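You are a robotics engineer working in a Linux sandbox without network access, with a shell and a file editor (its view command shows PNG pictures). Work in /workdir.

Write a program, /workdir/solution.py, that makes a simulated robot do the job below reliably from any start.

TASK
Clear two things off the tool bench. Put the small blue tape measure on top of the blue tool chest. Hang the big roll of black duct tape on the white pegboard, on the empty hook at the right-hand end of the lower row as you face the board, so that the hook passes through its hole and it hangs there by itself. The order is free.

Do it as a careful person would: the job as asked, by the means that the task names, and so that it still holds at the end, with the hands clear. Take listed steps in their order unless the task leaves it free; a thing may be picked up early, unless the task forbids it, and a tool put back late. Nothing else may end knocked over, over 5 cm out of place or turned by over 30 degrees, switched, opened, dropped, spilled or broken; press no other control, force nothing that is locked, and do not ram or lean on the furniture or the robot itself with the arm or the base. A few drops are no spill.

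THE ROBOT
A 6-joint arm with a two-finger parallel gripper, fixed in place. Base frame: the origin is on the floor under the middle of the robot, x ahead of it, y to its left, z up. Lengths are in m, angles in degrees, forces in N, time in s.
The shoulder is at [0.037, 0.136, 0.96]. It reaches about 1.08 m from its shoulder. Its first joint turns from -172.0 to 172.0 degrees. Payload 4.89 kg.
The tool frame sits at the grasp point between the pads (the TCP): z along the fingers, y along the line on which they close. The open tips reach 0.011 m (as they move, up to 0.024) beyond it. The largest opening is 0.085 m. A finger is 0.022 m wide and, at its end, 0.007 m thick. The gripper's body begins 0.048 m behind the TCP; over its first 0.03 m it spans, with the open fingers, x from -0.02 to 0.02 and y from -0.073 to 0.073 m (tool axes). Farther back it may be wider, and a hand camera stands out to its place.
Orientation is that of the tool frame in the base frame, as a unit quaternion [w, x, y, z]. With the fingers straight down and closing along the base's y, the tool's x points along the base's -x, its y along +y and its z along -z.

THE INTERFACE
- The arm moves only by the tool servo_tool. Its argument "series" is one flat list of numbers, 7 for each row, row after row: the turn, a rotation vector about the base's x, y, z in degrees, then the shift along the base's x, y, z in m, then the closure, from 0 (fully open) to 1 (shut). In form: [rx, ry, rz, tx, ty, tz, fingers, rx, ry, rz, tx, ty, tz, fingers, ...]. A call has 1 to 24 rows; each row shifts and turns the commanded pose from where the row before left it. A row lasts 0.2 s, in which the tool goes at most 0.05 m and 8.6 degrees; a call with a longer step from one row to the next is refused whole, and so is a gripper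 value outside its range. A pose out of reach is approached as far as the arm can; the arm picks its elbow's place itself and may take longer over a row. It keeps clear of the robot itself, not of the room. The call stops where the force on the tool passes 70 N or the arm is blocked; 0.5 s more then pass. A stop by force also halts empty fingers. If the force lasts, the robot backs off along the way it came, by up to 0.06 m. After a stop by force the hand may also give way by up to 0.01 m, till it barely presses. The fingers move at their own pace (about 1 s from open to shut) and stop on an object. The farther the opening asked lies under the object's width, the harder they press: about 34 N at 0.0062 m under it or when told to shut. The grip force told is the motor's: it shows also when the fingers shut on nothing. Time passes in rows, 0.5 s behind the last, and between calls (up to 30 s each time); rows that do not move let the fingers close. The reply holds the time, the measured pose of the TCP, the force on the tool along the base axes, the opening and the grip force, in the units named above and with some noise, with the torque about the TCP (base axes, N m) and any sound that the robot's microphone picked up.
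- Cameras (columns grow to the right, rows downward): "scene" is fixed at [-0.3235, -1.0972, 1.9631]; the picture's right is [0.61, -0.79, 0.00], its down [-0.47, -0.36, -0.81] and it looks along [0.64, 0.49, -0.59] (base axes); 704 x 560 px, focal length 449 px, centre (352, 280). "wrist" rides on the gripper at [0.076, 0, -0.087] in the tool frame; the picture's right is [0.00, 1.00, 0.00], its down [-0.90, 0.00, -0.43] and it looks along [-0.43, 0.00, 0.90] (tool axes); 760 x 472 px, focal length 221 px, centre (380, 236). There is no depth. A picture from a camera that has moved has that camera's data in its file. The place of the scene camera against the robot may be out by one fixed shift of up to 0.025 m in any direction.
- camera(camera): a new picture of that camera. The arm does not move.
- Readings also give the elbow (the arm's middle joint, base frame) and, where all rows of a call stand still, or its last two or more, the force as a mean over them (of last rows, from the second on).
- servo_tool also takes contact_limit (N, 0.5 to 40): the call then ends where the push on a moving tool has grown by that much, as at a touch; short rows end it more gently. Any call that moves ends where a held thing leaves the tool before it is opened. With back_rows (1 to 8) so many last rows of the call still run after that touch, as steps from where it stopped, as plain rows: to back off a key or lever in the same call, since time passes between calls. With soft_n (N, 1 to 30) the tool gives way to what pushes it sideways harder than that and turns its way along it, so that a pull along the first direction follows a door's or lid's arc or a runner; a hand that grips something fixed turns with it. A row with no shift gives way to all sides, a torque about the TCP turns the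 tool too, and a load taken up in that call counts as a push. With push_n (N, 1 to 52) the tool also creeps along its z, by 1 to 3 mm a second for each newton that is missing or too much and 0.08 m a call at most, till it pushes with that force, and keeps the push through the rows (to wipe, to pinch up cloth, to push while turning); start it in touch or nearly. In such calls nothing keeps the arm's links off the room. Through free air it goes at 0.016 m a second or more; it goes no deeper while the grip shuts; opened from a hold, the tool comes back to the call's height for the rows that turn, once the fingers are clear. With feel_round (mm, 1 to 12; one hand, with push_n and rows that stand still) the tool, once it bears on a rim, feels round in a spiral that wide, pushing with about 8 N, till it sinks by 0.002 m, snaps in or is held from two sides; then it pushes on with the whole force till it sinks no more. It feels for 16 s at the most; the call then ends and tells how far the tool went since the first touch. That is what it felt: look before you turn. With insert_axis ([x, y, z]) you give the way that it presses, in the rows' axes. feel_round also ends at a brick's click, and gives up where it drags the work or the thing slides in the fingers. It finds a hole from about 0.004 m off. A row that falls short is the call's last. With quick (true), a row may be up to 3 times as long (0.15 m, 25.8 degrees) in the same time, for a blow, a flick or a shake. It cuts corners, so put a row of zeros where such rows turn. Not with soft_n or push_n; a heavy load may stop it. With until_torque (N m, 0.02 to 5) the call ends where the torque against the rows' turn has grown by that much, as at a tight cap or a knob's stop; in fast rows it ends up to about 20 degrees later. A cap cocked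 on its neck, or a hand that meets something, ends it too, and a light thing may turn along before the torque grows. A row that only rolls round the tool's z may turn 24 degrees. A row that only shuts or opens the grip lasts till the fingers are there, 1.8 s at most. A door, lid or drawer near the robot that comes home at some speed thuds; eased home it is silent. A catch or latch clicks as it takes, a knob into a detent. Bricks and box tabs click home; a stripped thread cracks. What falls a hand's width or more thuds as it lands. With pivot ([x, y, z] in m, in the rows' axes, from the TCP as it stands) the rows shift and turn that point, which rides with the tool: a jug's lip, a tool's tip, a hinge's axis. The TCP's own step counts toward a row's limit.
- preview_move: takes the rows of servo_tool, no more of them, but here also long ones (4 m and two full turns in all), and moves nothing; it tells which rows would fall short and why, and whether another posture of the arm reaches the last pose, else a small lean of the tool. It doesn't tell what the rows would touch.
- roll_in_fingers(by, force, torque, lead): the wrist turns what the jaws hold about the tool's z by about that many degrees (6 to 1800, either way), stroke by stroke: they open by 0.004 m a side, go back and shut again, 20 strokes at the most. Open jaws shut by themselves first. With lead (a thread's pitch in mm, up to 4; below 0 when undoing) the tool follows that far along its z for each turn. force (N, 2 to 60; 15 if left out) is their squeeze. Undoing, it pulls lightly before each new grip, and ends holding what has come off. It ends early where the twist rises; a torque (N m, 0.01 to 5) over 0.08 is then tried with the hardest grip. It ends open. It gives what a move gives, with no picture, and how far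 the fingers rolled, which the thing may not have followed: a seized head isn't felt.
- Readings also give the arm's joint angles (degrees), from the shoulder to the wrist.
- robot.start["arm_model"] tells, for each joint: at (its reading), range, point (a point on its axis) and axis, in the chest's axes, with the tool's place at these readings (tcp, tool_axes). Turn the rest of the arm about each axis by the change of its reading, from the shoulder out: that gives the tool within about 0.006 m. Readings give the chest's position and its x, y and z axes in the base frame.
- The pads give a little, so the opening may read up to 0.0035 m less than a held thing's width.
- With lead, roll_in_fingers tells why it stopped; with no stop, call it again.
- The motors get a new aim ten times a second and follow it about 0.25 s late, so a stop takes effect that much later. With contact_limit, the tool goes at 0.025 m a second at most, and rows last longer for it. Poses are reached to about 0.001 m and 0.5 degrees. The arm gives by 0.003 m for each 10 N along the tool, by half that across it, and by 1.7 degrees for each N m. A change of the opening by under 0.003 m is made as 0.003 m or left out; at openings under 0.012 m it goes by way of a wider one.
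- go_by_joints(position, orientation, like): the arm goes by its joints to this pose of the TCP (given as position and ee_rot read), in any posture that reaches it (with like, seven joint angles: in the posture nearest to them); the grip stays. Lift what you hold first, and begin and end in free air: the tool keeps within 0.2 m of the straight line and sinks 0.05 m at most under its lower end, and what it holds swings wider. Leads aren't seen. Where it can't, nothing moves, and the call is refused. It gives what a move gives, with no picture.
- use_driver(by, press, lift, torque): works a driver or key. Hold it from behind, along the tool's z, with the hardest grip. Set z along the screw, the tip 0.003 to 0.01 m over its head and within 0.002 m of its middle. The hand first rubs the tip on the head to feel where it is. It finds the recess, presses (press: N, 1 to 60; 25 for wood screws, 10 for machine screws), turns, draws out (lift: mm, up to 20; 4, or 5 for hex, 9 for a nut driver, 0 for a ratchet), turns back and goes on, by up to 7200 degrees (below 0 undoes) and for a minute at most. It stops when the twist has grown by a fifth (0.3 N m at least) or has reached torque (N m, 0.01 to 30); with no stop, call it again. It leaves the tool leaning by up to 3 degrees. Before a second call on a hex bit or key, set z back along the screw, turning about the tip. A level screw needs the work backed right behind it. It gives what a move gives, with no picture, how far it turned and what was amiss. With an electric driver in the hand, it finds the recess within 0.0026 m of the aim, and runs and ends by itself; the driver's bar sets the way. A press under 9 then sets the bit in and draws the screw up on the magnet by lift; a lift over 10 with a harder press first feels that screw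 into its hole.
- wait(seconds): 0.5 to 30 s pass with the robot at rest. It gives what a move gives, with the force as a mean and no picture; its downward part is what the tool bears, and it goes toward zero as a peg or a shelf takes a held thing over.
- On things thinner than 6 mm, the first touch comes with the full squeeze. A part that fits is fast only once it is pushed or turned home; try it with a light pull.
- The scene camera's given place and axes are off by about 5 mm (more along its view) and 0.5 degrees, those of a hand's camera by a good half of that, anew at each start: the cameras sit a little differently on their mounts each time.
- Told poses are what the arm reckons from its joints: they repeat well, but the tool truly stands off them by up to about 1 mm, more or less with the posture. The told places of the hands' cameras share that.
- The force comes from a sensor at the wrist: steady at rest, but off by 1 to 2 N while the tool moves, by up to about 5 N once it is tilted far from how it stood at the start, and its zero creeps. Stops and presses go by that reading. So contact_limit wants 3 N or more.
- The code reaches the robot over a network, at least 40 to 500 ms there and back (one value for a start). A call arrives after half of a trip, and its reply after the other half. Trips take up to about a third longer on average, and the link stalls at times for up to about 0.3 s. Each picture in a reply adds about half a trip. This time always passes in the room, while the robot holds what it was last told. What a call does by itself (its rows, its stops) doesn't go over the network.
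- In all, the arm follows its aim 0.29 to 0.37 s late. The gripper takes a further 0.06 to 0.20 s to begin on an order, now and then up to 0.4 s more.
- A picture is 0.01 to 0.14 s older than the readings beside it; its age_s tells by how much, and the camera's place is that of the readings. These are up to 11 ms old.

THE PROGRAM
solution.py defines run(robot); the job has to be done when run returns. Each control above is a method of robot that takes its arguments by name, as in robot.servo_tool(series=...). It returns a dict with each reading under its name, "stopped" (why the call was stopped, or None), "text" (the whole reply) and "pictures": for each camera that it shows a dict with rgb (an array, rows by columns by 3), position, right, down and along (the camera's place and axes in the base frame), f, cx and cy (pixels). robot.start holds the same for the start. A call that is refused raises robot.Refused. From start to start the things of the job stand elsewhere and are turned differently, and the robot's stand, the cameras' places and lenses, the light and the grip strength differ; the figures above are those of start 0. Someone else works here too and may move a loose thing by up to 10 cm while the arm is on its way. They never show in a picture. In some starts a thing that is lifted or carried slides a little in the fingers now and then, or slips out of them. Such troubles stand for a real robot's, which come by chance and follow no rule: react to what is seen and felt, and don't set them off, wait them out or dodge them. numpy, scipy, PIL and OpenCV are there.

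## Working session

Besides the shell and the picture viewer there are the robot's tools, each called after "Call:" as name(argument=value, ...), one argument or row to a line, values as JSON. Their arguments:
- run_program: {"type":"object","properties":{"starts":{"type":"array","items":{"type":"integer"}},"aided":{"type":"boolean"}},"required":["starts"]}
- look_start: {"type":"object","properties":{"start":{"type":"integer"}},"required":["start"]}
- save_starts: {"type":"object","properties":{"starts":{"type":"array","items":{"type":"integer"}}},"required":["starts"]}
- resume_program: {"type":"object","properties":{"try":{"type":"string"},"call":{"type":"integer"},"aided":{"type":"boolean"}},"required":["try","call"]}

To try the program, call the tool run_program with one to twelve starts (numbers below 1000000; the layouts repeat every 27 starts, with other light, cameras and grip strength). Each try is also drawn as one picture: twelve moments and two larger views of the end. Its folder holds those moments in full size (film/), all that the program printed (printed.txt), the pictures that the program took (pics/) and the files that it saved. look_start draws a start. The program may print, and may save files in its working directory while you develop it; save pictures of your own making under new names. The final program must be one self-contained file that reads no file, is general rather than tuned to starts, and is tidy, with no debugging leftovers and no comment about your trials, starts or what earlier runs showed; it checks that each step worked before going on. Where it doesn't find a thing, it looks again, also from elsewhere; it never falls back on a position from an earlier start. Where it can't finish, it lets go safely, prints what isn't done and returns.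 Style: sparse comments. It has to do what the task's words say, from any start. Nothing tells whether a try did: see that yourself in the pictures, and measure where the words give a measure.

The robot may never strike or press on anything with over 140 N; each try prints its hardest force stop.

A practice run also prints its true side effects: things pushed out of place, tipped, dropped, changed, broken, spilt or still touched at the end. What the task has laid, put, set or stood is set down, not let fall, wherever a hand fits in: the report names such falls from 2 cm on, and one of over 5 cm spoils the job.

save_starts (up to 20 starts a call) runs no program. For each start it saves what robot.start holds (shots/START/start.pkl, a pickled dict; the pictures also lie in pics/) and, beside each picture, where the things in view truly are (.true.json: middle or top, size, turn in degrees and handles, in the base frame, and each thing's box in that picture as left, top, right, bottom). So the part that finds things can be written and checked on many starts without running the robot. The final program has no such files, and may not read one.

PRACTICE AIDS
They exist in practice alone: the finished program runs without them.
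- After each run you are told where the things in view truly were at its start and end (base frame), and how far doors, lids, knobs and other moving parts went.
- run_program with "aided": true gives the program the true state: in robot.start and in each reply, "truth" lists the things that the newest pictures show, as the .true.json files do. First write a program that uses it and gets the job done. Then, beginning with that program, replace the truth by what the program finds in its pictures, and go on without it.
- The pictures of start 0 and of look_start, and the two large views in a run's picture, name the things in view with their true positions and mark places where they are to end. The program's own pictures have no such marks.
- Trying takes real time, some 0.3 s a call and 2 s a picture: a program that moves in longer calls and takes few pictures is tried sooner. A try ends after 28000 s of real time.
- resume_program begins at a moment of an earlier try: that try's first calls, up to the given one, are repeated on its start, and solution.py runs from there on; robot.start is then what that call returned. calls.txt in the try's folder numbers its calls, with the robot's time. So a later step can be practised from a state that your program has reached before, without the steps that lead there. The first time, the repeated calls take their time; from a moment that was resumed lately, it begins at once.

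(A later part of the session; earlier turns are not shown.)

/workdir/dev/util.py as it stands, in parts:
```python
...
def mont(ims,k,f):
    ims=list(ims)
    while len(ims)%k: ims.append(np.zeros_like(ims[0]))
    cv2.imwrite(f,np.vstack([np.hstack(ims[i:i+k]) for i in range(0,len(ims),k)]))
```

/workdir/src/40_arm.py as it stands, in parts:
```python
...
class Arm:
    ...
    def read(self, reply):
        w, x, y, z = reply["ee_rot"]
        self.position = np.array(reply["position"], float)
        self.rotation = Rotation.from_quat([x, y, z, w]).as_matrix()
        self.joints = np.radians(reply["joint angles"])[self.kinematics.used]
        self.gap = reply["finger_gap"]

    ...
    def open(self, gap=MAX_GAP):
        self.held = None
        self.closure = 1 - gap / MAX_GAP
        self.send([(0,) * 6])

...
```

```bash
cd /workdir; ls; ls runs; wc -l src/*.py dev/*.py; cat src/00_head.py src/10_view.py src/20_room.py
```

```text
dev
pics
runs
shots
solution.py
src
start0
viz
002_start1
004_start0
005_start0
006_start0
006_start24
007_start1
007_start10
007_start12
007_start14
007_start17
007_start19
007_start2
007_start4
   58 src/00_head.py
   33 src/10_view.py
   37 src/20_room.py
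   39 src/30_kin.py
  148 src/40_arm.py
  101 dev/aided_tail.py
   18 dev/chest_look.py
   12 dev/load.py
   12 dev/reach.py
   13 dev/summ.py
   14 dev/t1.py
   28 dev/util.py
  513 total
"""Hang the duct tape on the pegboard hook and put the tape measure on the tool chest."""
from dataclasses import dataclass
from itertools import product

import cv2
import numpy as np
from scipy.optimize import least_squares, minimize
from scipy.spatial.transform import Rotation

UP = np.array([0.0, 0.0, 1.0])

# Dimensions of the furniture and of the things (m).
BENCH_Z = 0.82
CHEST_Z, CHEST_RIM, CHEST_WALL = 1.17, 0.012, 0.012
MAT_LENGTH, MAT_WIDTH = 0.576, 0.276
ROLL_RADIUS, CORE_RADIUS, HOLE_RADIUS, ROLL_WIDTH = 0.0575, 0.041, 0.038, 0.048
ROLL_GRIP = 0.0212
GRIP_RADIUS = ROLL_RADIUS - ROLL_GRIP / 2
MEASURE_WIDTH, MEASURE_HEIGHT = 0.032, 0.067
PLATE_WIDTH, PLATE_HEIGHT = 0.036, 0.027
# One prong, as (out from the board, up) from the middle of the hook's plate.
PRONG = np.array([[0.004, -0.0097], [0.0835, -0.005], [0.092, 0.0127]])
PRONG_SPACING, PRONG_RADIUS = 0.022, 0.002
MAX_GAP = 0.085


class Setback(Exception):
    """A step did not work; the thing is looked for and tried again."""


def unit(v):
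    return v / np.linalg.norm(v)


def heading(angle):
    return np.array([np.cos(angle), np.sin(angle), 0.0])


def turn(axis, angle):
    return cv2.Rodrigues(np.asarray(axis, float) * angle)[0]


def rotvec(matrix):
    return Rotation.from_matrix(matrix).as_rotvec()


def frame(z, x):
    z = unit(z)
    x = unit(x - z * (x @ z))
    return np.column_stack([x, np.cross(z, x), z])


def plane_grid(origin, across, down, half_width, half_height, step):
    a = np.arange(-round(half_width / step), round(half_width / step) + 1) * step
    d = np.arange(-round(half_height / step), round(half_height / step) + 1) * step
    return origin + a[None, :, None] * across + d[:, None, None] * down


class View:
    """A picture with its camera."""

    def __init__(self, picture, on_hand):
        self.rgb = np.asarray(picture["rgb"], np.float32)
        self.eye = np.array(picture["position"], float)
        self.axes = np.array([unit(np.array(picture[k], float)) for k in ("right", "down", "along")])
        self.focal, self.middle = picture["f"], np.array([picture["cx"], picture["cy"]], float)
        self.bright = np.log(self.rgb.mean(2) + 8)
        rows, cols = np.indices(self.bright.shape)
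        below = rows - self.middle[1] - 0.14 * self.focal
        hand = (below > 0) & (np.abs(cols - self.middle[0]) < 0.5 * self.focal + 1.6 * below)
        self.clear = (~(hand & on_hand)).astype(np.float32)

    def project(self, points):
        local = (points - self.eye) @ self.axes.T
        pixels = self.middle + self.focal * local[..., :2] / np.maximum(local[..., 2:], 1e-3)
        return np.where(local[..., 2:] > 0.01, pixels, -1e4)

    def rays(self, pixels):
        flat = (pixels - self.middle) / self.focal
        return flat @ self.axes[:2] + self.axes[2]

    def on_plane(self, pixels, point, normal):
        rays = self.rays(pixels)
        return self.eye + rays * (((point - self.eye) @ normal) / (rays @ normal))[..., None]

    def sample(self, image, points):
        """The image's values at a 2-D grid of points in space; 0 outside the picture."""
        pixels = np.clip(self.project(points), -1e4, 1e4).astype(np.float32)
        return cv2.remap(image, pixels, None, cv2.INTER_LINEAR)


class Room:
    """Axes at the middle of the chest's top: toward the wall, to the left, up from the floor."""

    def __init__(self, chest, inward):
        self.origin = chest * [1, 1, 0]
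        self.inward, self.left = inward, np.cross(UP, inward)
        self.axes = np.array([self.inward, self.left, UP])
        self.down = frame(-UP, -inward)
        self.facing = frame(inward, -self.left)
        self.home = self.point(-0.30, 0.48, CHEST_Z + 0.11)
        self.loose = {}

    def point(self, inward, left, z):
        return self.origin + np.array([inward, left, z]) @ self.axes

    def local(self, points):
        return (points - self.origin) @ self.axes.T

    def on_chest(self, point, border=0.0):
        inward, left, z = self.local(point)
        return z > CHEST_Z and abs(inward) < MAT_WIDTH / 2 - border and abs(left) < MAT_LENGTH / 2 - border

    def clearance(self, spheres):
        """Least distance from spheres (x, y, z, radius) to the chest, the wall's fittings and loose things."""
        half = MAT_LENGTH / 2 + CHEST_WALL
        boxes = [[(-MAT_WIDTH / 2 - 0.035, -half, 0), (1, half, CHEST_Z + CHEST_RIM)],
                 [(-0.06, half, 0), (1, 3, BENCH_Z + 0.3)],
                 [(0.09, -3, 0), (1, 3, 3)]]
        for centre, size in self.loose.values():
            boxes.append([self.local(centre) - size, self.local(centre) + size])
        low, high = np.array(boxes).transpose(1, 0, 2)
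        centres = self.local(spheres[:, :3])[:, None]
        outside = np.maximum(low - centres, centres - high)
        distance = np.linalg.norm(np.maximum(outside, 0), axis=2) + np.minimum(outside.max(2), 0)
        return (distance - spheres[:, 3:]).min()
```

```bash
cd /workdir; cat src/30_kin.py src/40_arm.py; cat dev/aided_tail.py; cat dev/load.py dev/util.py
```

```text
class Kinematics:
    def __init__(self, start):
        model = start["arm_model"]
        axes, origin = np.array(start["chest axes"]), np.array(start["chest position"])
        self.used = [i for i, (low, high) in enumerate(model["range"]) if high > low]
        self.home = np.radians(model["at"])[self.used]
        self.limits = np.radians(model["range"])[self.used]
        self.points = origin + np.array(model["point"])[self.used] @ axes
        self.axes = np.array([unit(a) for a in np.array(model["axis"])[self.used] @ axes])
        self.tcp = origin + np.array(model["tcp"]) @ axes
        self.tool = (np.array(model["tool_axes"]) @ axes).T

    def forward(self, joints):
        rot, shift = np.eye(3), np.zeros(3)
        points, axes = np.empty((6, 3)), np.empty((6, 3))
        for i, angle in enumerate(joints - self.home):
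            points[i], axes[i] = rot @ self.points[i] + shift, rot @ self.axes[i]
            step = turn(axes[i], angle)
            rot, shift = step @ rot, step @ (shift - points[i]) + points[i]
        return rot @ self.tcp + shift, rot @ self.tool, points, axes

    def inverse(self, position, rotation, joints):
        """The solution nearest to the given joints, or None."""
        for _ in range(25):
            tcp, tool, points, axes = self.forward(joints)
            error = np.r_[position - tcp, 0.3 * cv2.Rodrigues(rotation @ tool.T)[0].ravel()]
            if error @ error < 1e-8:
                return joints
            jacobian = np.hstack([np.cross(axes, tcp - points), 0.3 * axes]).T
            step = np.linalg.solve(jacobian.T @ jacobian + 1e-5 * np.eye(6), jacobian.T @ error)
            joints = joints + step * min(1.0, 0.4 / np.abs(step).max())
        return None

    def margin(self, joints):
        """How far (rad) the joints are from their ends and from the wrist's singularity."""
        ends = np.minimum(joints - self.limits[:, 0], self.limits[:, 1] - joints)
        return min(ends.min(), abs(joints[4]) - 0.2)


def pose_between(start, end, spin, share):
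    (p0, r0), (p1, r1) = start, end
    return p0 + share * (p1 - p0), turn(rotvec(r1 @ r0.T), share) @ r0 @ turn(UP, share * spin)


class Arm:
    def __init__(self, robot):
        self.robot, self.kinematics = robot, Kinematics(robot.start)
        self.room = None
        self.closure = 0.0
        self.held = None
        self.read(robot.start)

    def read(self, reply):
        w, x, y, z = reply["ee_rot"]
        self.position = np.array(reply["position"], float)
        self.rotation = Rotation.from_quat([x, y, z, w]).as_matrix()
        self.joints = np.radians(reply["joint angles"])[self.kinematics.used]
        self.gap = reply["finger_gap"]

    @property
    def pose(self):
        return self.position, self.rotation

    def look(self, camera="wrist"):
        return View(self.robot.camera(camera=camera)["pictures"][camera], camera == "wrist")

    def spheres(self, joints):
        tcp, tool, points, _ = self.kinematics.forward(joints)
        side = MAX_GAP * (1 - self.closure) / 2
        hand = [(0, 0, z, 0.047) for z in (-0.1, -0.15, -0.2, -0.26)] + [(0.076, 0, -0.1, 0.03)]
        for s in (-1, 1):
            hand += [(0, s * (side + 0.006), 0.005, 0.012), (0, s * (side + 0.01), -0.025, 0.018),
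                     (0, s * 0.05, -0.065, 0.025)]
        hand = np.array(hand + (self.held.spheres if self.held else []))
        links = [points[4], points[3], (3 * points[3] + points[2]) / 4, (points[3] + points[2]) / 2]
        return np.vstack([np.c_[tcp + hand[:, :3] @ tool.T, hand[:, 3]], np.c_[links, np.full(4, 0.065)]])

    def trace(self, start, end, joints):
        """Joints along a straight move and the extra roll that keeps the wrist in range, or None."""
        count = 2 + int(max(np.linalg.norm(end[0] - start[0]) / 0.05,
                            np.linalg.norm(rotvec(end[1] @ start[1].T)) / 0.3))
        path = [joints]
        for share in np.linspace(0, 1, count)[1:]:
            path.append(self.kinematics.inverse(*pose_between(start, end, 0, share), path[-1]))
            if path[-1] is None:
                return None
        path = np.array(path)
        spin = -2 * np.pi * np.round(path[-1, 5] / (2 * np.pi))
        path[:, 5] += np.linspace(0, spin, count)
        return (path, spin) if min(map(self.kinematics.margin, path[1:])) > 0.03 else None

    def rate(self, poses, start=None, joints=None):
        """(clearance on the way, joints at the end) for straight moves through the poses, or None."""
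        start, joints = start or self.pose, self.joints if joints is None else joints
        least = 1.0
        for end in poses:
            traced = self.trace(start, end, joints)
            if traced is None:
                return None
            least = min(least, *(self.room.clearance(self.spheres(q)) for q in traced[0][1:]))
            start, joints = end, traced[0][-1]
        return least, joints

    def solve(self, poses):
        """Joints at each of the poses when they are taken in turn, coming from over the bench, or None."""
        start, joints, found = self.pose, self.joints, []
        for end in [(self.room.home, self.room.down), *poses]:
            traced = self.trace(start, end, joints)
            if traced is None:
                return None
            start, joints = end, traced[0][-1]
            found.append(joints)
        return found[1:]

    def send(self, rows, **options):
        """Runs rows of turn and shift; True if they ended at a touch."""
        for first in range(0, len(rows), 24):
            series = [float(v) for row in rows[first:first + 24] for v in (*row, self.closure)]
            reply = self.robot.servo_tool(series=series, **options)
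            self.read(reply)
            stop = reply["stopped"] or ""
            if self.held and (self.gap < self.held.width / 2 or "left the tool" in stop):
                self.held = None
                raise Setback("it slipped out of the fingers")
            if "as much as was asked" in stop:
                return True
            if stop:
                raise Setback(stop)
        return False

    def move(self, position, rotation=None, speed=0.2, **options):
        end = position, self.rotation if rotation is None else rotation
        traced = self.trace(self.pose, end, self.joints)
        spin = traced[1] if traced else 0.0
        angle = np.linalg.norm(rotvec(end[1] @ self.rotation.T)) + abs(spin)
        count = int(np.ceil(max(np.linalg.norm(position - self.position) / 0.2, angle / 0.72) / speed) + 0.5)
        weights = [0.25, 0.5, 0.75] + [1] * (count - 3) + [0.75, 0.5, 0.25] if count > 2 else [1] * max(count, 1)
        poses = [pose_between(self.pose, end, spin, s) for s in np.cumsum([0] + weights) / sum(weights)]
        rows = [(*np.degrees(rotvec(r1 @ r0.T)), *(p1 - p0)) for (p0, r0), (p1, r1) in zip(poses, poses[1:])]
        return self.send(rows, **options)

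    def feel(self, position, rotation=None, limit=6, speed=0.025):
        """Moves slowly; True if it touched something on the way."""
        return self.move(position, rotation, speed, contact_limit=limit)

    def travel(self, position, rotation):
        """Goes there by the shortest route that keeps clear of the room."""
        height = self.room.home[2]
        rise, over = ((p + UP * max(0, height - p[2]), r) for p, r in (self.pose, (position, rotation)))
        home = self.room.home, self.room.down
        best = None
        for via in ([], [over], [rise], [home], [rise, over], [home, over], [rise, home], [rise, home, over]):
            route = via + [(position, rotation)]
            rated = self.rate(route)
            if rated is None:
                continue
            if best is None or rated[0] > best[0] + 0.003:
                best = rated[0], route
            if best[0] > min(0.03, self.room.clearance(self.spheres(rated[1])) - 0.003):
                break
        if best is None or best[0] < -0.01:
            raise Setback("no clear way to the next pose")
        for pose in best[1]:
            self.move(*pose, speed=0.15 if self.held else 0.2)
        if np.linalg.norm(self.position - position) > 0.01:
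            raise Setback("the arm fell short")

    def open(self, gap=MAX_GAP):
        self.held = None
        self.closure = 1 - gap / MAX_GAP
        self.send([(0,) * 6])

    def grasp(self, load):
        self.closure = 1.0
        self.send([(0,) * 6] * 2)
        if abs(self.gap - load.width) > load.slack:
            raise Setback(f"the fingers closed to {self.gap:.3f} m instead of {load.width:.3f} m")
        self.held = load


@dataclass
class Load:
    width: float
    slack: float
    spheres: list



import pickle
LOG=[];TR={}
class Spy:
    def __init__(s,robot):
        s.robot=robot;s.start=robot.start;s.last=robot.start;TR.update({t['name']:t for t in robot.start.get('truth',[])})
    def servo_tool(s,**kw):
        r=s.robot.servo_tool(**kw);s.last=r
        print(r['time_s'],r['position'],'F',r['contact_force'],'gap',r['finger_gap'],r['joint angles'],(r['stopped'] or '')[:70],r.get('heard',''),r.get('fell short',''))
        return r
    def camera(s,camera):
        r=s.robot.camera(camera=camera);TR.update({t['name']:t for t in r.get('truth',[])})
        return r
    def __getattr__(s,k): return getattr(s.robot,k)

def run(robot):
    spy=Spy(robot);arm=Arm(spy)
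    def shot(name):
        pic=spy.camera('wrist')['pictures']['wrist']
        LOG.append((name,pic,dict(TR),arm.position,arm.rotation,arm.gap))
        print('shot',name,[(k,TR[k]['centre'],TR[k]['yaw'],TR[k]['tilt']) for k in('duct tape','tape measure') if k in TR])
    try: job(arm,shot)
    finally: pickle.dump(LOG,open('log.pkl','wb'))

def job(arm,shot):
    ch=TR['tool chest top'];n=heading(np.radians(ch['yaw']+90))
    room=arm.room=Room(np.array(ch['top']),n);l=room.left
    plate=np.array(TR['bottom right pegboard hook']['top'])+0.0566*n+0.004*UP
    arm.travel(room.home,room.down);shot('over')
    arm.travel(room.point(-.25,.28,1.42),frame(n*.45-UP,-n));shot('chest')
    level=frame(n,-UP)
    arm.travel(room.point(-.2,.46,1.58),level);shot('far0')
    arm.travel(room.point(-.2,.31,1.58),level);shot('far1')
    arm.travel(plate-.2*n+.0*l+.03*UP,room.facing);shot('near0')
    arm.travel(plate-.17*n+.09*l-.06*UP,room.facing);shot('near1')
    arm.travel(plate-.17*n-.0*l-.06*UP,room.facing);shot('near2')
    far=np.linalg.norm(plate[:2]-[.06,0])>.97
    depth=.002 if far else .014
    for attempt in range(5):
      try:
        arm.open(.05)
        arm.travel(room.home,room.down);shot('over')
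        for h in(.14,.075,.075,.075):
            c=np.array(TR['duct tape']['centre'])
            arm.travel(c+GRIP_RADIUS*l+h*UP,room.down);shot('roll')
        c=np.array(TR['duct tape']['centre'])
        g=c+GRIP_RADIUS*l+(.024-depth)*UP
        if arm.feel(g): raise Setback('touch')
        shot('rollat')
        arm.grasp(Load(ROLL_GRIP,.005,[(.033*np.cos(a),.033*np.sin(a)-GRIP_RADIUS,.01,.03) for a in np.arange(6)*np.pi/3]))
        arm.move(g+.1*UP,speed=.1);shot('held')
        arm.travel(room.home,room.down)
        z=0.0127+.0036+(.005 if far else .012)-HOLE_RADIUS-GRIP_RADIUS
        at=lambda front,z: plate-(front-depth)*n+z*UP
        arm.travel(at(.17,z),room.facing);shot('held')
        print('in',arm.feel(at(.089 if far else .074,z)));shot('heldin')
        print('down',arm.feel(at(.080 if far else .072,-.005+.0036+.004-HOLE_RADIUS-GRIP_RADIUS)))
        print('down',arm.feel(arm.position-.012*UP,limit=4,speed=.006));shot('heldon')
        arm.open(.04);shot('released')
        arm.move(arm.position-.11*n,speed=.06);shot('hung')
        arm.open();arm.travel(plate-.2*n-.04*UP,room.facing);shot('hung')
        break
      except Setback as e: print('SETBACK',e);arm.open();arm.move(arm.position+.03*UP)
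    for attempt in range(5):
      try:
        arm.open()
        arm.travel(room.home,room.down);shot('over')
        c=np.array(TR['tape measure']['centre'])
        arm.travel(c+.15*UP+.07*l-0.03*n,room.down);shot('tm')
        arm.travel(c+.15*UP-.0*l-0.03*n,room.down);shot('tm')
        t=TR['tape measure'];c=np.array(t['centre']);e=heading(np.radians(t['yaw']))
        opts=[]
        for s,tilt in product((1,-1),(20,10,0,-10,-20)):
            a=np.radians(tilt);R=frame(-UP*np.cos(a)-s*e*np.sin(a),s*e)
            q=arm.solve([(c-.08*R[:,2],R),(c,R)])
            if q is None: continue
            opts.append((min(.04,room.clearance(arm.spheres(q[1])))*20+min(.35,*map(arm.kinematics.margin,q))*3+abs(tilt)*.01+.1*(tilt>0)-.05*(s*e@n),s,tilt,R))
        print([(round(o[0],2),o[1],o[2]) for o in opts])
        _,s,tilt,R=max(opts,key=lambda o:o[0])
        arm.travel(c-.08*R[:,2],R);shot('tm')
        if np.linalg.norm(c-TR['tape measure']['centre'])>.005: raise Setback('moved')
        if arm.feel(c): raise Setback('touch')
        shot('tmat')
        arm.grasp(Load(.032,.005,[(0,0,0,.045)]))
        arm.move(c+.1*UP,speed=.1);shot('tmheld')
        opts=[]
        for back,ang in product((.0,.05,.1,.15,.18,.21),range(-180,180,20)):
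            spot=room.point(-back*.4,back,CHEST_Z+.0335)
            R2=turn(UP,np.radians(ang))@R
            q=arm.solve([(spot+.05*UP,R2),(spot,R2)])
            if q is None: continue
            opts.append((min(.4,*map(arm.kinematics.margin,q))*3-abs(back-.12)*3-abs(q[0][5])*.05,back,ang,spot,R2))
        _,back,ang,spot,R2=max(opts,key=lambda o:o[0]);print('spot',back,ang)
        arm.travel(room.home,R2)
        arm.travel(spot+.05*UP,R2);shot('tmheld')
        print('down',arm.feel(spot+.006*UP))
        print('down',arm.feel(spot-.012*UP,limit=4,speed=.008));shot('tmon')
        arm.open()
        arm.move(arm.position-.08*R2[:,2],speed=.08);shot('tmleft')
        break
      except Setback as e: print('SETBACK',e);arm.open();arm.move(arm.position+.03*UP)
import glob,sys
sys.path.insert(0,'/workdir/dev')
exec(''.join(open(f).read() for f in sorted(glob.glob('/workdir/src/*.py'))))
from util import *
import json,time
np.set_printoptions(precision=4,suppress=True,linewidth=170)
def start(s): return pickle.load(open(f'/workdir/shots/{s}/start.pkl','rb'))
def truth(s):
    t={}
    for c in('scene','wrist'):
        for x in json.load(open(f'/workdir/shots/{s}/pics/000_{c}.true.json'))['things']: t.setdefault(x['name'],x)
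    return t
import pickle,cv2,numpy as np
def proj(c,P):
    d=np.asarray(P,float)-c['position']; z=d@c['along']
    return np.stack([c['cx']+c['f']*(d@c['right'])/z,c['cy']+c['f']*(d@c['down'])/z],-1)
def ray(c,uv):
    uv=np.asarray(uv,float)
    d=c['along']+((uv[...,:1]-c['cx'])*c['right']+(uv[...,1:]-c['cy'])*c['down'])/c['f']
    return d/np.linalg.norm(d,axis=-1,keepdims=True)
def tri(obs):
    A=np.zeros((3,3));b=np.zeros(3)
    for c,uv in obs:
        d=ray(c,uv);M=np.eye(3)-np.outer(d,d);A+=M;b+=M@c['position']
    p=np.linalg.solve(A,b)
    return p,[np.round(proj(c,p)-uv,1) for c,uv in obs]
def crop(c,uv,w,s,grid=True):
    x0,y0=int(uv[0])-w,int(uv[1])-w
    im=cv2.copyMakeBorder(c['rgb'][...,::-1],w,w,w,w,0)[y0+w:y0+3*w,x0+w:x0+3*w]
    im=cv2.resize(im,None,fx=s,fy=s,interpolation=cv2.INTER_CUBIC)
    if grid:
        for x in range((x0//10+1)*10,x0+2*w,10):
            X=int((x-x0+.5)*s); cv2.line(im,(X,0),(X,8),(0,0,255));cv2.putText(im,str(x),(X-12,20),0,.35,(0,0,255))
        for y in range((y0//10+1)*10,y0+2*w,10):
            Y=int((y-y0+.5)*s); cv2.line(im,(0,Y),(8,Y),(0,0,255));cv2.putText(im,str(y),(10,Y+4),0,.35,(0,0,255))
    return im
def mont(ims,k,f):
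    ims=list(ims)
    while len(ims)%k: ims.append(np.zeros_like(ims[0]))
    cv2.imwrite(f,np.vstack([np.hstack(ims[i:i+k]) for i in range(0,len(ims),k)]))
```

```bash
cd /workdir; for s in 1 4 19; do echo == $s; grep -B2 -A1 -E "SETBACK" runs/007_start$s/printed.txt | cut -c1-260; grep shot runs/007_start$s/printed.txt | cut -c1-160 | uniq -f2; done
```

```text
== 1
shot held [('duct tape', [0.307, -0.213, 0.942], 44.0, 0), ('tape measure', [0.712, -0.113, 0.853], 60.0, 1)]
48.0 [0.4548, -0.1854, 1.1897] F [-0.1, 0.4, -0.6] gap 0.0 [-42.7, -9.8, 0.0, 92.1, 82.2, 90.6, 2.1] stopped in row 11: the held thing left the tool; the commanded pose is thud 
SETBACK it slipped out of the fingers
50.3 [0.4549, -0.1855, 1.1896] F [-0.1, 0.3, -0.9] gap 0.0853 [-42.8, -9.8, 0.0, 92.0, 82.2, 90.5, 2.0]   
--
122.7 [0.7117, -0.1132, 0.853] F [-0.2, 0.9, -0.3] gap 0.034 [-14.7, 36.3, 0.0, 86.4, 117.3, 108.9, 106.2]   
125.0 [0.7114, -0.1133, 0.9473] F [0.4, 0.3, -1.3] gap 0.0 [-14.7, 30.4, 0.0, 80.8, 105.9, 108.9, 106.2] stopped in row 8: the held thing left the tool; the commanded pose is   
SETBACK it slipped out of the fingers
127.3 [0.7115, -0.1133, 0.9474] F [0.2, 0.5, -1.5] gap 0.0853 [-14.7, 30.5, 0.0, 80.7, 105.8, 108.9, 106.2]   
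--
149.8 [0.7151, -0.1071, 0.8528] F [-0.3, 1.1, -0.3] gap 0.034 [-14.0, 36.9, 0.0, 85.4, 116.2, 109.3, 107.4]   
152.2 [0.7152, -0.1071, 0.9529] F [0.4, 0.5, -0.7] gap 0.0 [-14.0, 30.9, 0.0, 79.2, 104.0, 109.3, 107.4] stopped in row 9: the held thing left the tool; the commanded pose is  thud 
SETBACK it slipped out of the fingers
154.5 [0.7153, -0.1071, 0.953] F [0.4, 0.5, -0.9] gap 0.0853 [-14.0, 30.9, 0.0, 79.1, 103.9, 109.3, 107.4]   
--
177.1 [0.7372, -0.0815, 0.8536] F [0.1, 1.1, -0.5] gap 0.0336 [-11.2, 38.3, 0.0, 83.3, 117.3, 109.9, 102.2]   
179.3 [0.7368, -0.081, 0.9507] F [0.2, 0.6, -1.3] gap 0.0 [-11.2, 32.5, 0.0, 77.4, 105.7, 109.9, 102.2] stopped in row 8: the held thing left the tool; the commanded pose is   
SETBACK it slipped out of the fingers
181.6 [0.7369, -0.081, 0.9508] F [0.1, 0.6, -1.2] gap 0.0853 [-11.2, 32.5, 0.0, 77.4, 105.7, 109.9, 102.2]   
shot over [('duct tape', [0.389, -0.177, 0.844], 45.0, 0), ('tape measure', [0.712, -0.113, 0.853], 60.0, 1)]
shot roll [('duct tape', [0.34, -0.198, 0.844], 43.0, 0), ('tape measure', [0.712, -0.113, 0.853], 60.0, 1)]
shot roll [('duct tape', [0.307, -0.213, 0.844], 43.0, 0), ('tape measure', [0.712, -0.113, 0.853], 60.0, 1)]
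shot held [('duct tape', [0.307, -0.213, 0.942], 44.0, 0), ('tape measure', [0.712, -0.113, 0.853], 60.0, 1)]
shot over [('duct tape', [0.398, -0.222, 0.844], 41.0, 0), ('tape measure', [0.712, -0.113, 0.853], 60.0, 1)]
shot held [('duct tape', [0.398, -0.222, 0.943], 40.0, 1), ('tape measure', [0.712, -0.113, 0.853], 60.0, 1)]
shot held [('duct tape', [0.612, -0.567, 1.598], 48.0, 90), ('tape measure', [0.712, -0.113, 0.853], 60.0, 1)]
shot heldin [('duct tape', [0.679, -0.634, 1.597], 44.0, 90), ('tape measure', [0.712, -0.113, 0.853], 60.0, 1)]
shot heldon [('duct tape', [0.68, -0.635, 1.569], 44.0, 90), ('tape measure', [0.712, -0.113, 0.853], 60.0, 1)]
shot released [('duct tape', [0.68, -0.636, 1.567], 59.0, 87), ('tape measure', [0.712, -0.113, 0.853], 60.0, 1)]
shot over [('duct tape', [0.68, -0.636, 1.567], 59.0, 87), ('tape measure', [0.715, -0.107, 0.853], 60.0, 1)]
shot over [('duct tape', [0.68, -0.636, 1.567], 59.0, 87), ('tape measure', [0.737, -0.081, 0.853], 67.0, 1)]
shot over [('duct tape', [0.68, -0.636, 1.567], 59.0, 87), ('tape measure', [0.743, -0.066, 0.853], 70.0, 1)]
shot tmheld [('duct tape', [0.68, -0.636, 1.567], 59.0, 87), ('tape measure', [0.743, -0.066, 0.953], 70.0, 0)]
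shot tmheld [('duct tape', [0.68, -0.636, 1.567], 59.0, 87), ('tape measure', [0.413, -0.64, 1.253], 110.0, 1)]
shot tmon [('duct tape', [0.68, -0.636, 1.567], 59.0, 87), ('tape measure', [0.413, -0.64, 1.204], 110.0, 1)]
shot tmleft [('duct tape', [0.68, -0.636, 1.567], 59.0, 87), ('tape measure', [0.413, -0.64, 1.203], 110.0, 1)]
== 4
shot held [('duct tape', [0.357, 0.01, 0.944], 87.0, 0), ('tape measure', [0.417, 0.437, 0.853], 28.0, 1)]
56.3 [0.446, 0.1018, 1.1824] F [-0.4, -0.2, 0.8] gap 0.0 [-4.7, -15.4, 0.0, 97.4, 82.2, 90.3, -4.8] stopped in row 10: the held thing left the tool; the commanded pose is thud 
SETBACK it slipped out of the fingers
58.9 [0.4461, 0.1018, 1.1824] F [-0.2, -0.2, 0.5] gap 0.0851 [-4.7, -15.3, 0.0, 97.3, 82.1, 90.2, -4.9]   
--
82.6 [0.4296, 0.0892, 0.8528] F [0.5, -0.7, 0.0] gap 0.0207 [-7.0, -1.2, 0.0, 139.1, 138.3, 90.1, -7.0]   
84.8 [0.4289, 0.0892, 0.9342] F [0.2, 0.1, -0.3] gap 0.0 [-7.0, -11.3, 0.0, 132.3, 121.5, 90.1, -7.1] stopped in row 7: the held thing left the tool; the commanded pose is   
SETBACK it slipped out of the fingers
87.3 [0.429, 0.0891, 0.9342] F [0.3, -0.1, -0.3] gap 0.0851 [-7.0, -11.2, 0.0, 132.2, 121.4, 90.1, -7.1]   
--
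176.1 [0.4171, 0.437, 0.8537] F [0.1, -0.8, -0.6] gap 0.0329 [38.6, 19.3, 0.0, 123.6, 162.4, 93.6, 9.8]   
178.8 [0.4166, 0.4367, 0.9525] F [-0.2, -0.7, -1.1] gap 0.0 [38.6, 8.3, 0.0, 118.2, 145.9, 93.6, 9.8] stopped in row 8: the held thing left the tool; the commanded pose is   
SETBACK it slipped out of the fingers
181.3 [0.4167, 0.4368, 0.9524] F [0.1, -0.6, -0.9] gap 0.0851 [38.6, 8.4, 0.0, 118.2, 146.0, 93.6, 9.8]   
shot over [('duct tape', [0.4, 0.05, 0.844], 90.0, 0), ('tape measure', [0.417, 0.437, 0.853], 28.0, 1)]
shot roll [('duct tape', [0.356, 0.01, 0.844], 87.0, 0), ('tape measure', [0.417, 0.437, 0.853], 28.0, 1)]
shot held [('duct tape', [0.357, 0.01, 0.944], 87.0, 0), ('tape measure', [0.417, 0.437, 0.853], 28.0, 1)]
shot over [('duct tape', [0.429, 0.042, 0.844], 84.0, 0), ('tape measure', [0.417, 0.437, 0.853], 28.0, 1)]
shot over [('duct tape', [0.431, 0.043, 0.844], 85.0, 0), ('tape measure', [0.417, 0.437, 0.853], 28.0, 1)]
shot held [('duct tape', [0.431, 0.043, 0.942], 86.0, 1), ('tape measure', [0.417, 0.437, 0.853], 28.0, 1)]
shot held [('duct tape', [0.833, -0.068, 1.599], 91.0, 90), ('tape measure', [0.417, 0.437, 0.853], 28.0, 1)]
shot heldin [('duct tape', [0.93, -0.067, 1.596], 89.0, 90), ('tape measure', [0.417, 0.437, 0.853], 28.0, 1)]
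shot heldon [('duct tape', [0.931, -0.068, 1.569], 89.0, 90), ('tape measure', [0.417, 0.437, 0.853], 28.0, 1)]
shot released [('duct tape', [0.931, -0.069, 1.567], 104.0, 87), ('tape measure', [0.417, 0.437, 0.853], 28.0, 1)]
shot over [('duct tape', [0.931, -0.069, 1.567], 104.0, 87), ('tape measure', [0.413, 0.435, 0.853], 28.0, 1)]
shot tmheld [('duct tape', [0.931, -0.069, 1.567], 104.0, 87), ('tape measure', [0.413, 0.435, 0.953], 28.0, 1)]
shot tmheld [('duct tape', [0.931, -0.069, 1.567], 104.0, 87), ('tape measure', [0.746, -0.259, 1.254], -32.0, 0)]
shot tmon [('duct tape', [0.931, -0.069, 1.567], 104.0, 87), ('tape measure', [0.745, -0.259, 1.204], -32.0, 0)]
shot tmleft [('duct tape', [0.931, -0.069, 1.567], 104.0, 87), ('tape measure', [0.745, -0.259, 1.203], -32.0, 1)]
== 19
shot held [('duct tape', [0.353, -0.211, 0.944], 45.0, 0), ('tape measure', [0.626, -0.26, 0.853], 56.0, 1)]
42.6 [0.4636, -0.2234, 1.28] F [0.3, 0.0, 0.1] gap 0.0 [-45.7, -3.5, 0.0, 72.9, 69.5, 90.3, -0.6] stopped in row 15: the held thing left the tool; the commanded pose is thud 
SETBACK it slipped out of the fingers
44.7 [0.4636, -0.2234, 1.2801] F [0.5, 0.4, -0.3] gap 0.0852 [-45.7, -3.5, 0.0, 72.9, 69.5, 90.2, -0.6]   
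--
spot 0.1 40
117.2 [0.4634, -0.2221, 1.2804] F [0.3, -0.3, 0.3] gap 0.0 [-38.2, -10.7, 0.0, 85.1, 88.9, 104.1, 44.0] stopped in row 16: the held thing left the tool; the commanded pose is thud 
SETBACK it slipped out of the fingers
119.3 [0.4634, -0.2221, 1.2803] F [0.2, 0.1, 0.3] gap 0.0852 [-38.2, -10.7, 0.0, 85.1, 88.9, 104.2, 44.1]   
shot over [('duct tape', [0.354, -0.212, 0.844], 45.0, 0), ('tape measure', [0.626, -0.26, 0.853], 56.0, 1)]
shot held [('duct tape', [0.353, -0.211, 0.944], 45.0, 0), ('tape measure', [0.626, -0.26, 0.853], 56.0, 1)]
shot over [('duct tape', [0.417, -0.253, 0.844], 45.0, 0), ('tape measure', [0.626, -0.26, 0.853], 56.0, 1)]
shot held [('duct tape', [0.417, -0.254, 0.943], 45.0, 0), ('tape measure', [0.626, -0.26, 0.853], 56.0, 1)]
shot held [('duct tape', [0.574, -0.602, 1.597], 44.0, 90), ('tape measure', [0.626, -0.26, 0.853], 56.0, 1)]
shot heldin [('duct tape', [0.642, -0.67, 1.597], 43.0, 90), ('tape measure', [0.626, -0.26, 0.853], 56.0, 1)]
shot heldon [('duct tape', [0.643, -0.671, 1.569], 43.0, 90), ('tape measure', [0.626, -0.26, 0.853], 56.0, 1)]
shot released [('duct tape', [0.645, -0.672, 1.567], 59.0, 87), ('tape measure', [0.626, -0.26, 0.853], 56.0, 1)]
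shot tmheld [('duct tape', [0.645, -0.672, 1.567], 59.0, 87), ('tape measure', [0.63, -0.254, 0.9], 54.0, 1)]
shot over [('duct tape', [0.645, -0.672, 1.567], 59.0, 87), ('tape measure', [0.461, -0.214, 0.853], 103.0, 1)]
shot tmheld [('duct tape', [0.645, -0.672, 1.567], 59.0, 87), ('tape measure', [0.46, -0.215, 0.952], 103.0, 0)]
shot tmheld [('duct tape', [0.645, -0.672, 1.567], 59.0, 87), ('tape measure', [0.377, -0.675, 1.254], 103.0, 1)]
shot tmon [('duct tape', [0.645, -0.672, 1.567], 59.0, 87), ('tape measure', [0.377, -0.675, 1.204], 103.0, 1)]
shot tmleft [('duct tape', [0.645, -0.672, 1.567], 59.0, 87), ('tape measure', [0.377, -0.675, 1.203], 103.0, 1)]
```

```bash
cd /workdir; cat > dev/m1.py <<'E'
exec(open('/workdir/dev/load.py').read())
def show(run,out,names=None,k=4,sc=.5):
    L=pickle.load(open(f'/workdir/runs/{run}/log.pkl','rb'))
    ims=[]
    for i,(name,pic,*_) in enumerate(L):
        if names and name not in names: continue
        im=cv2.resize(pic['rgb'][...,::-1],None,fx=sc,fy=sc,interpolation=cv2.INTER_AREA).copy()
        cv2.putText(im,f'{i} {name}',(5,18),0,.6,(0,0,255),2);ims.append(im)
    mont(ims,k,out)
if __name__=='__main__': show(sys.argv[1],'/workdir/viz/m.png',sys.argv[2].split(',') if len(sys.argv)>2 else None,k=5,sc=.5)
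E
python3 dev/m1.py 007_start10
```

```text
(no output)
```

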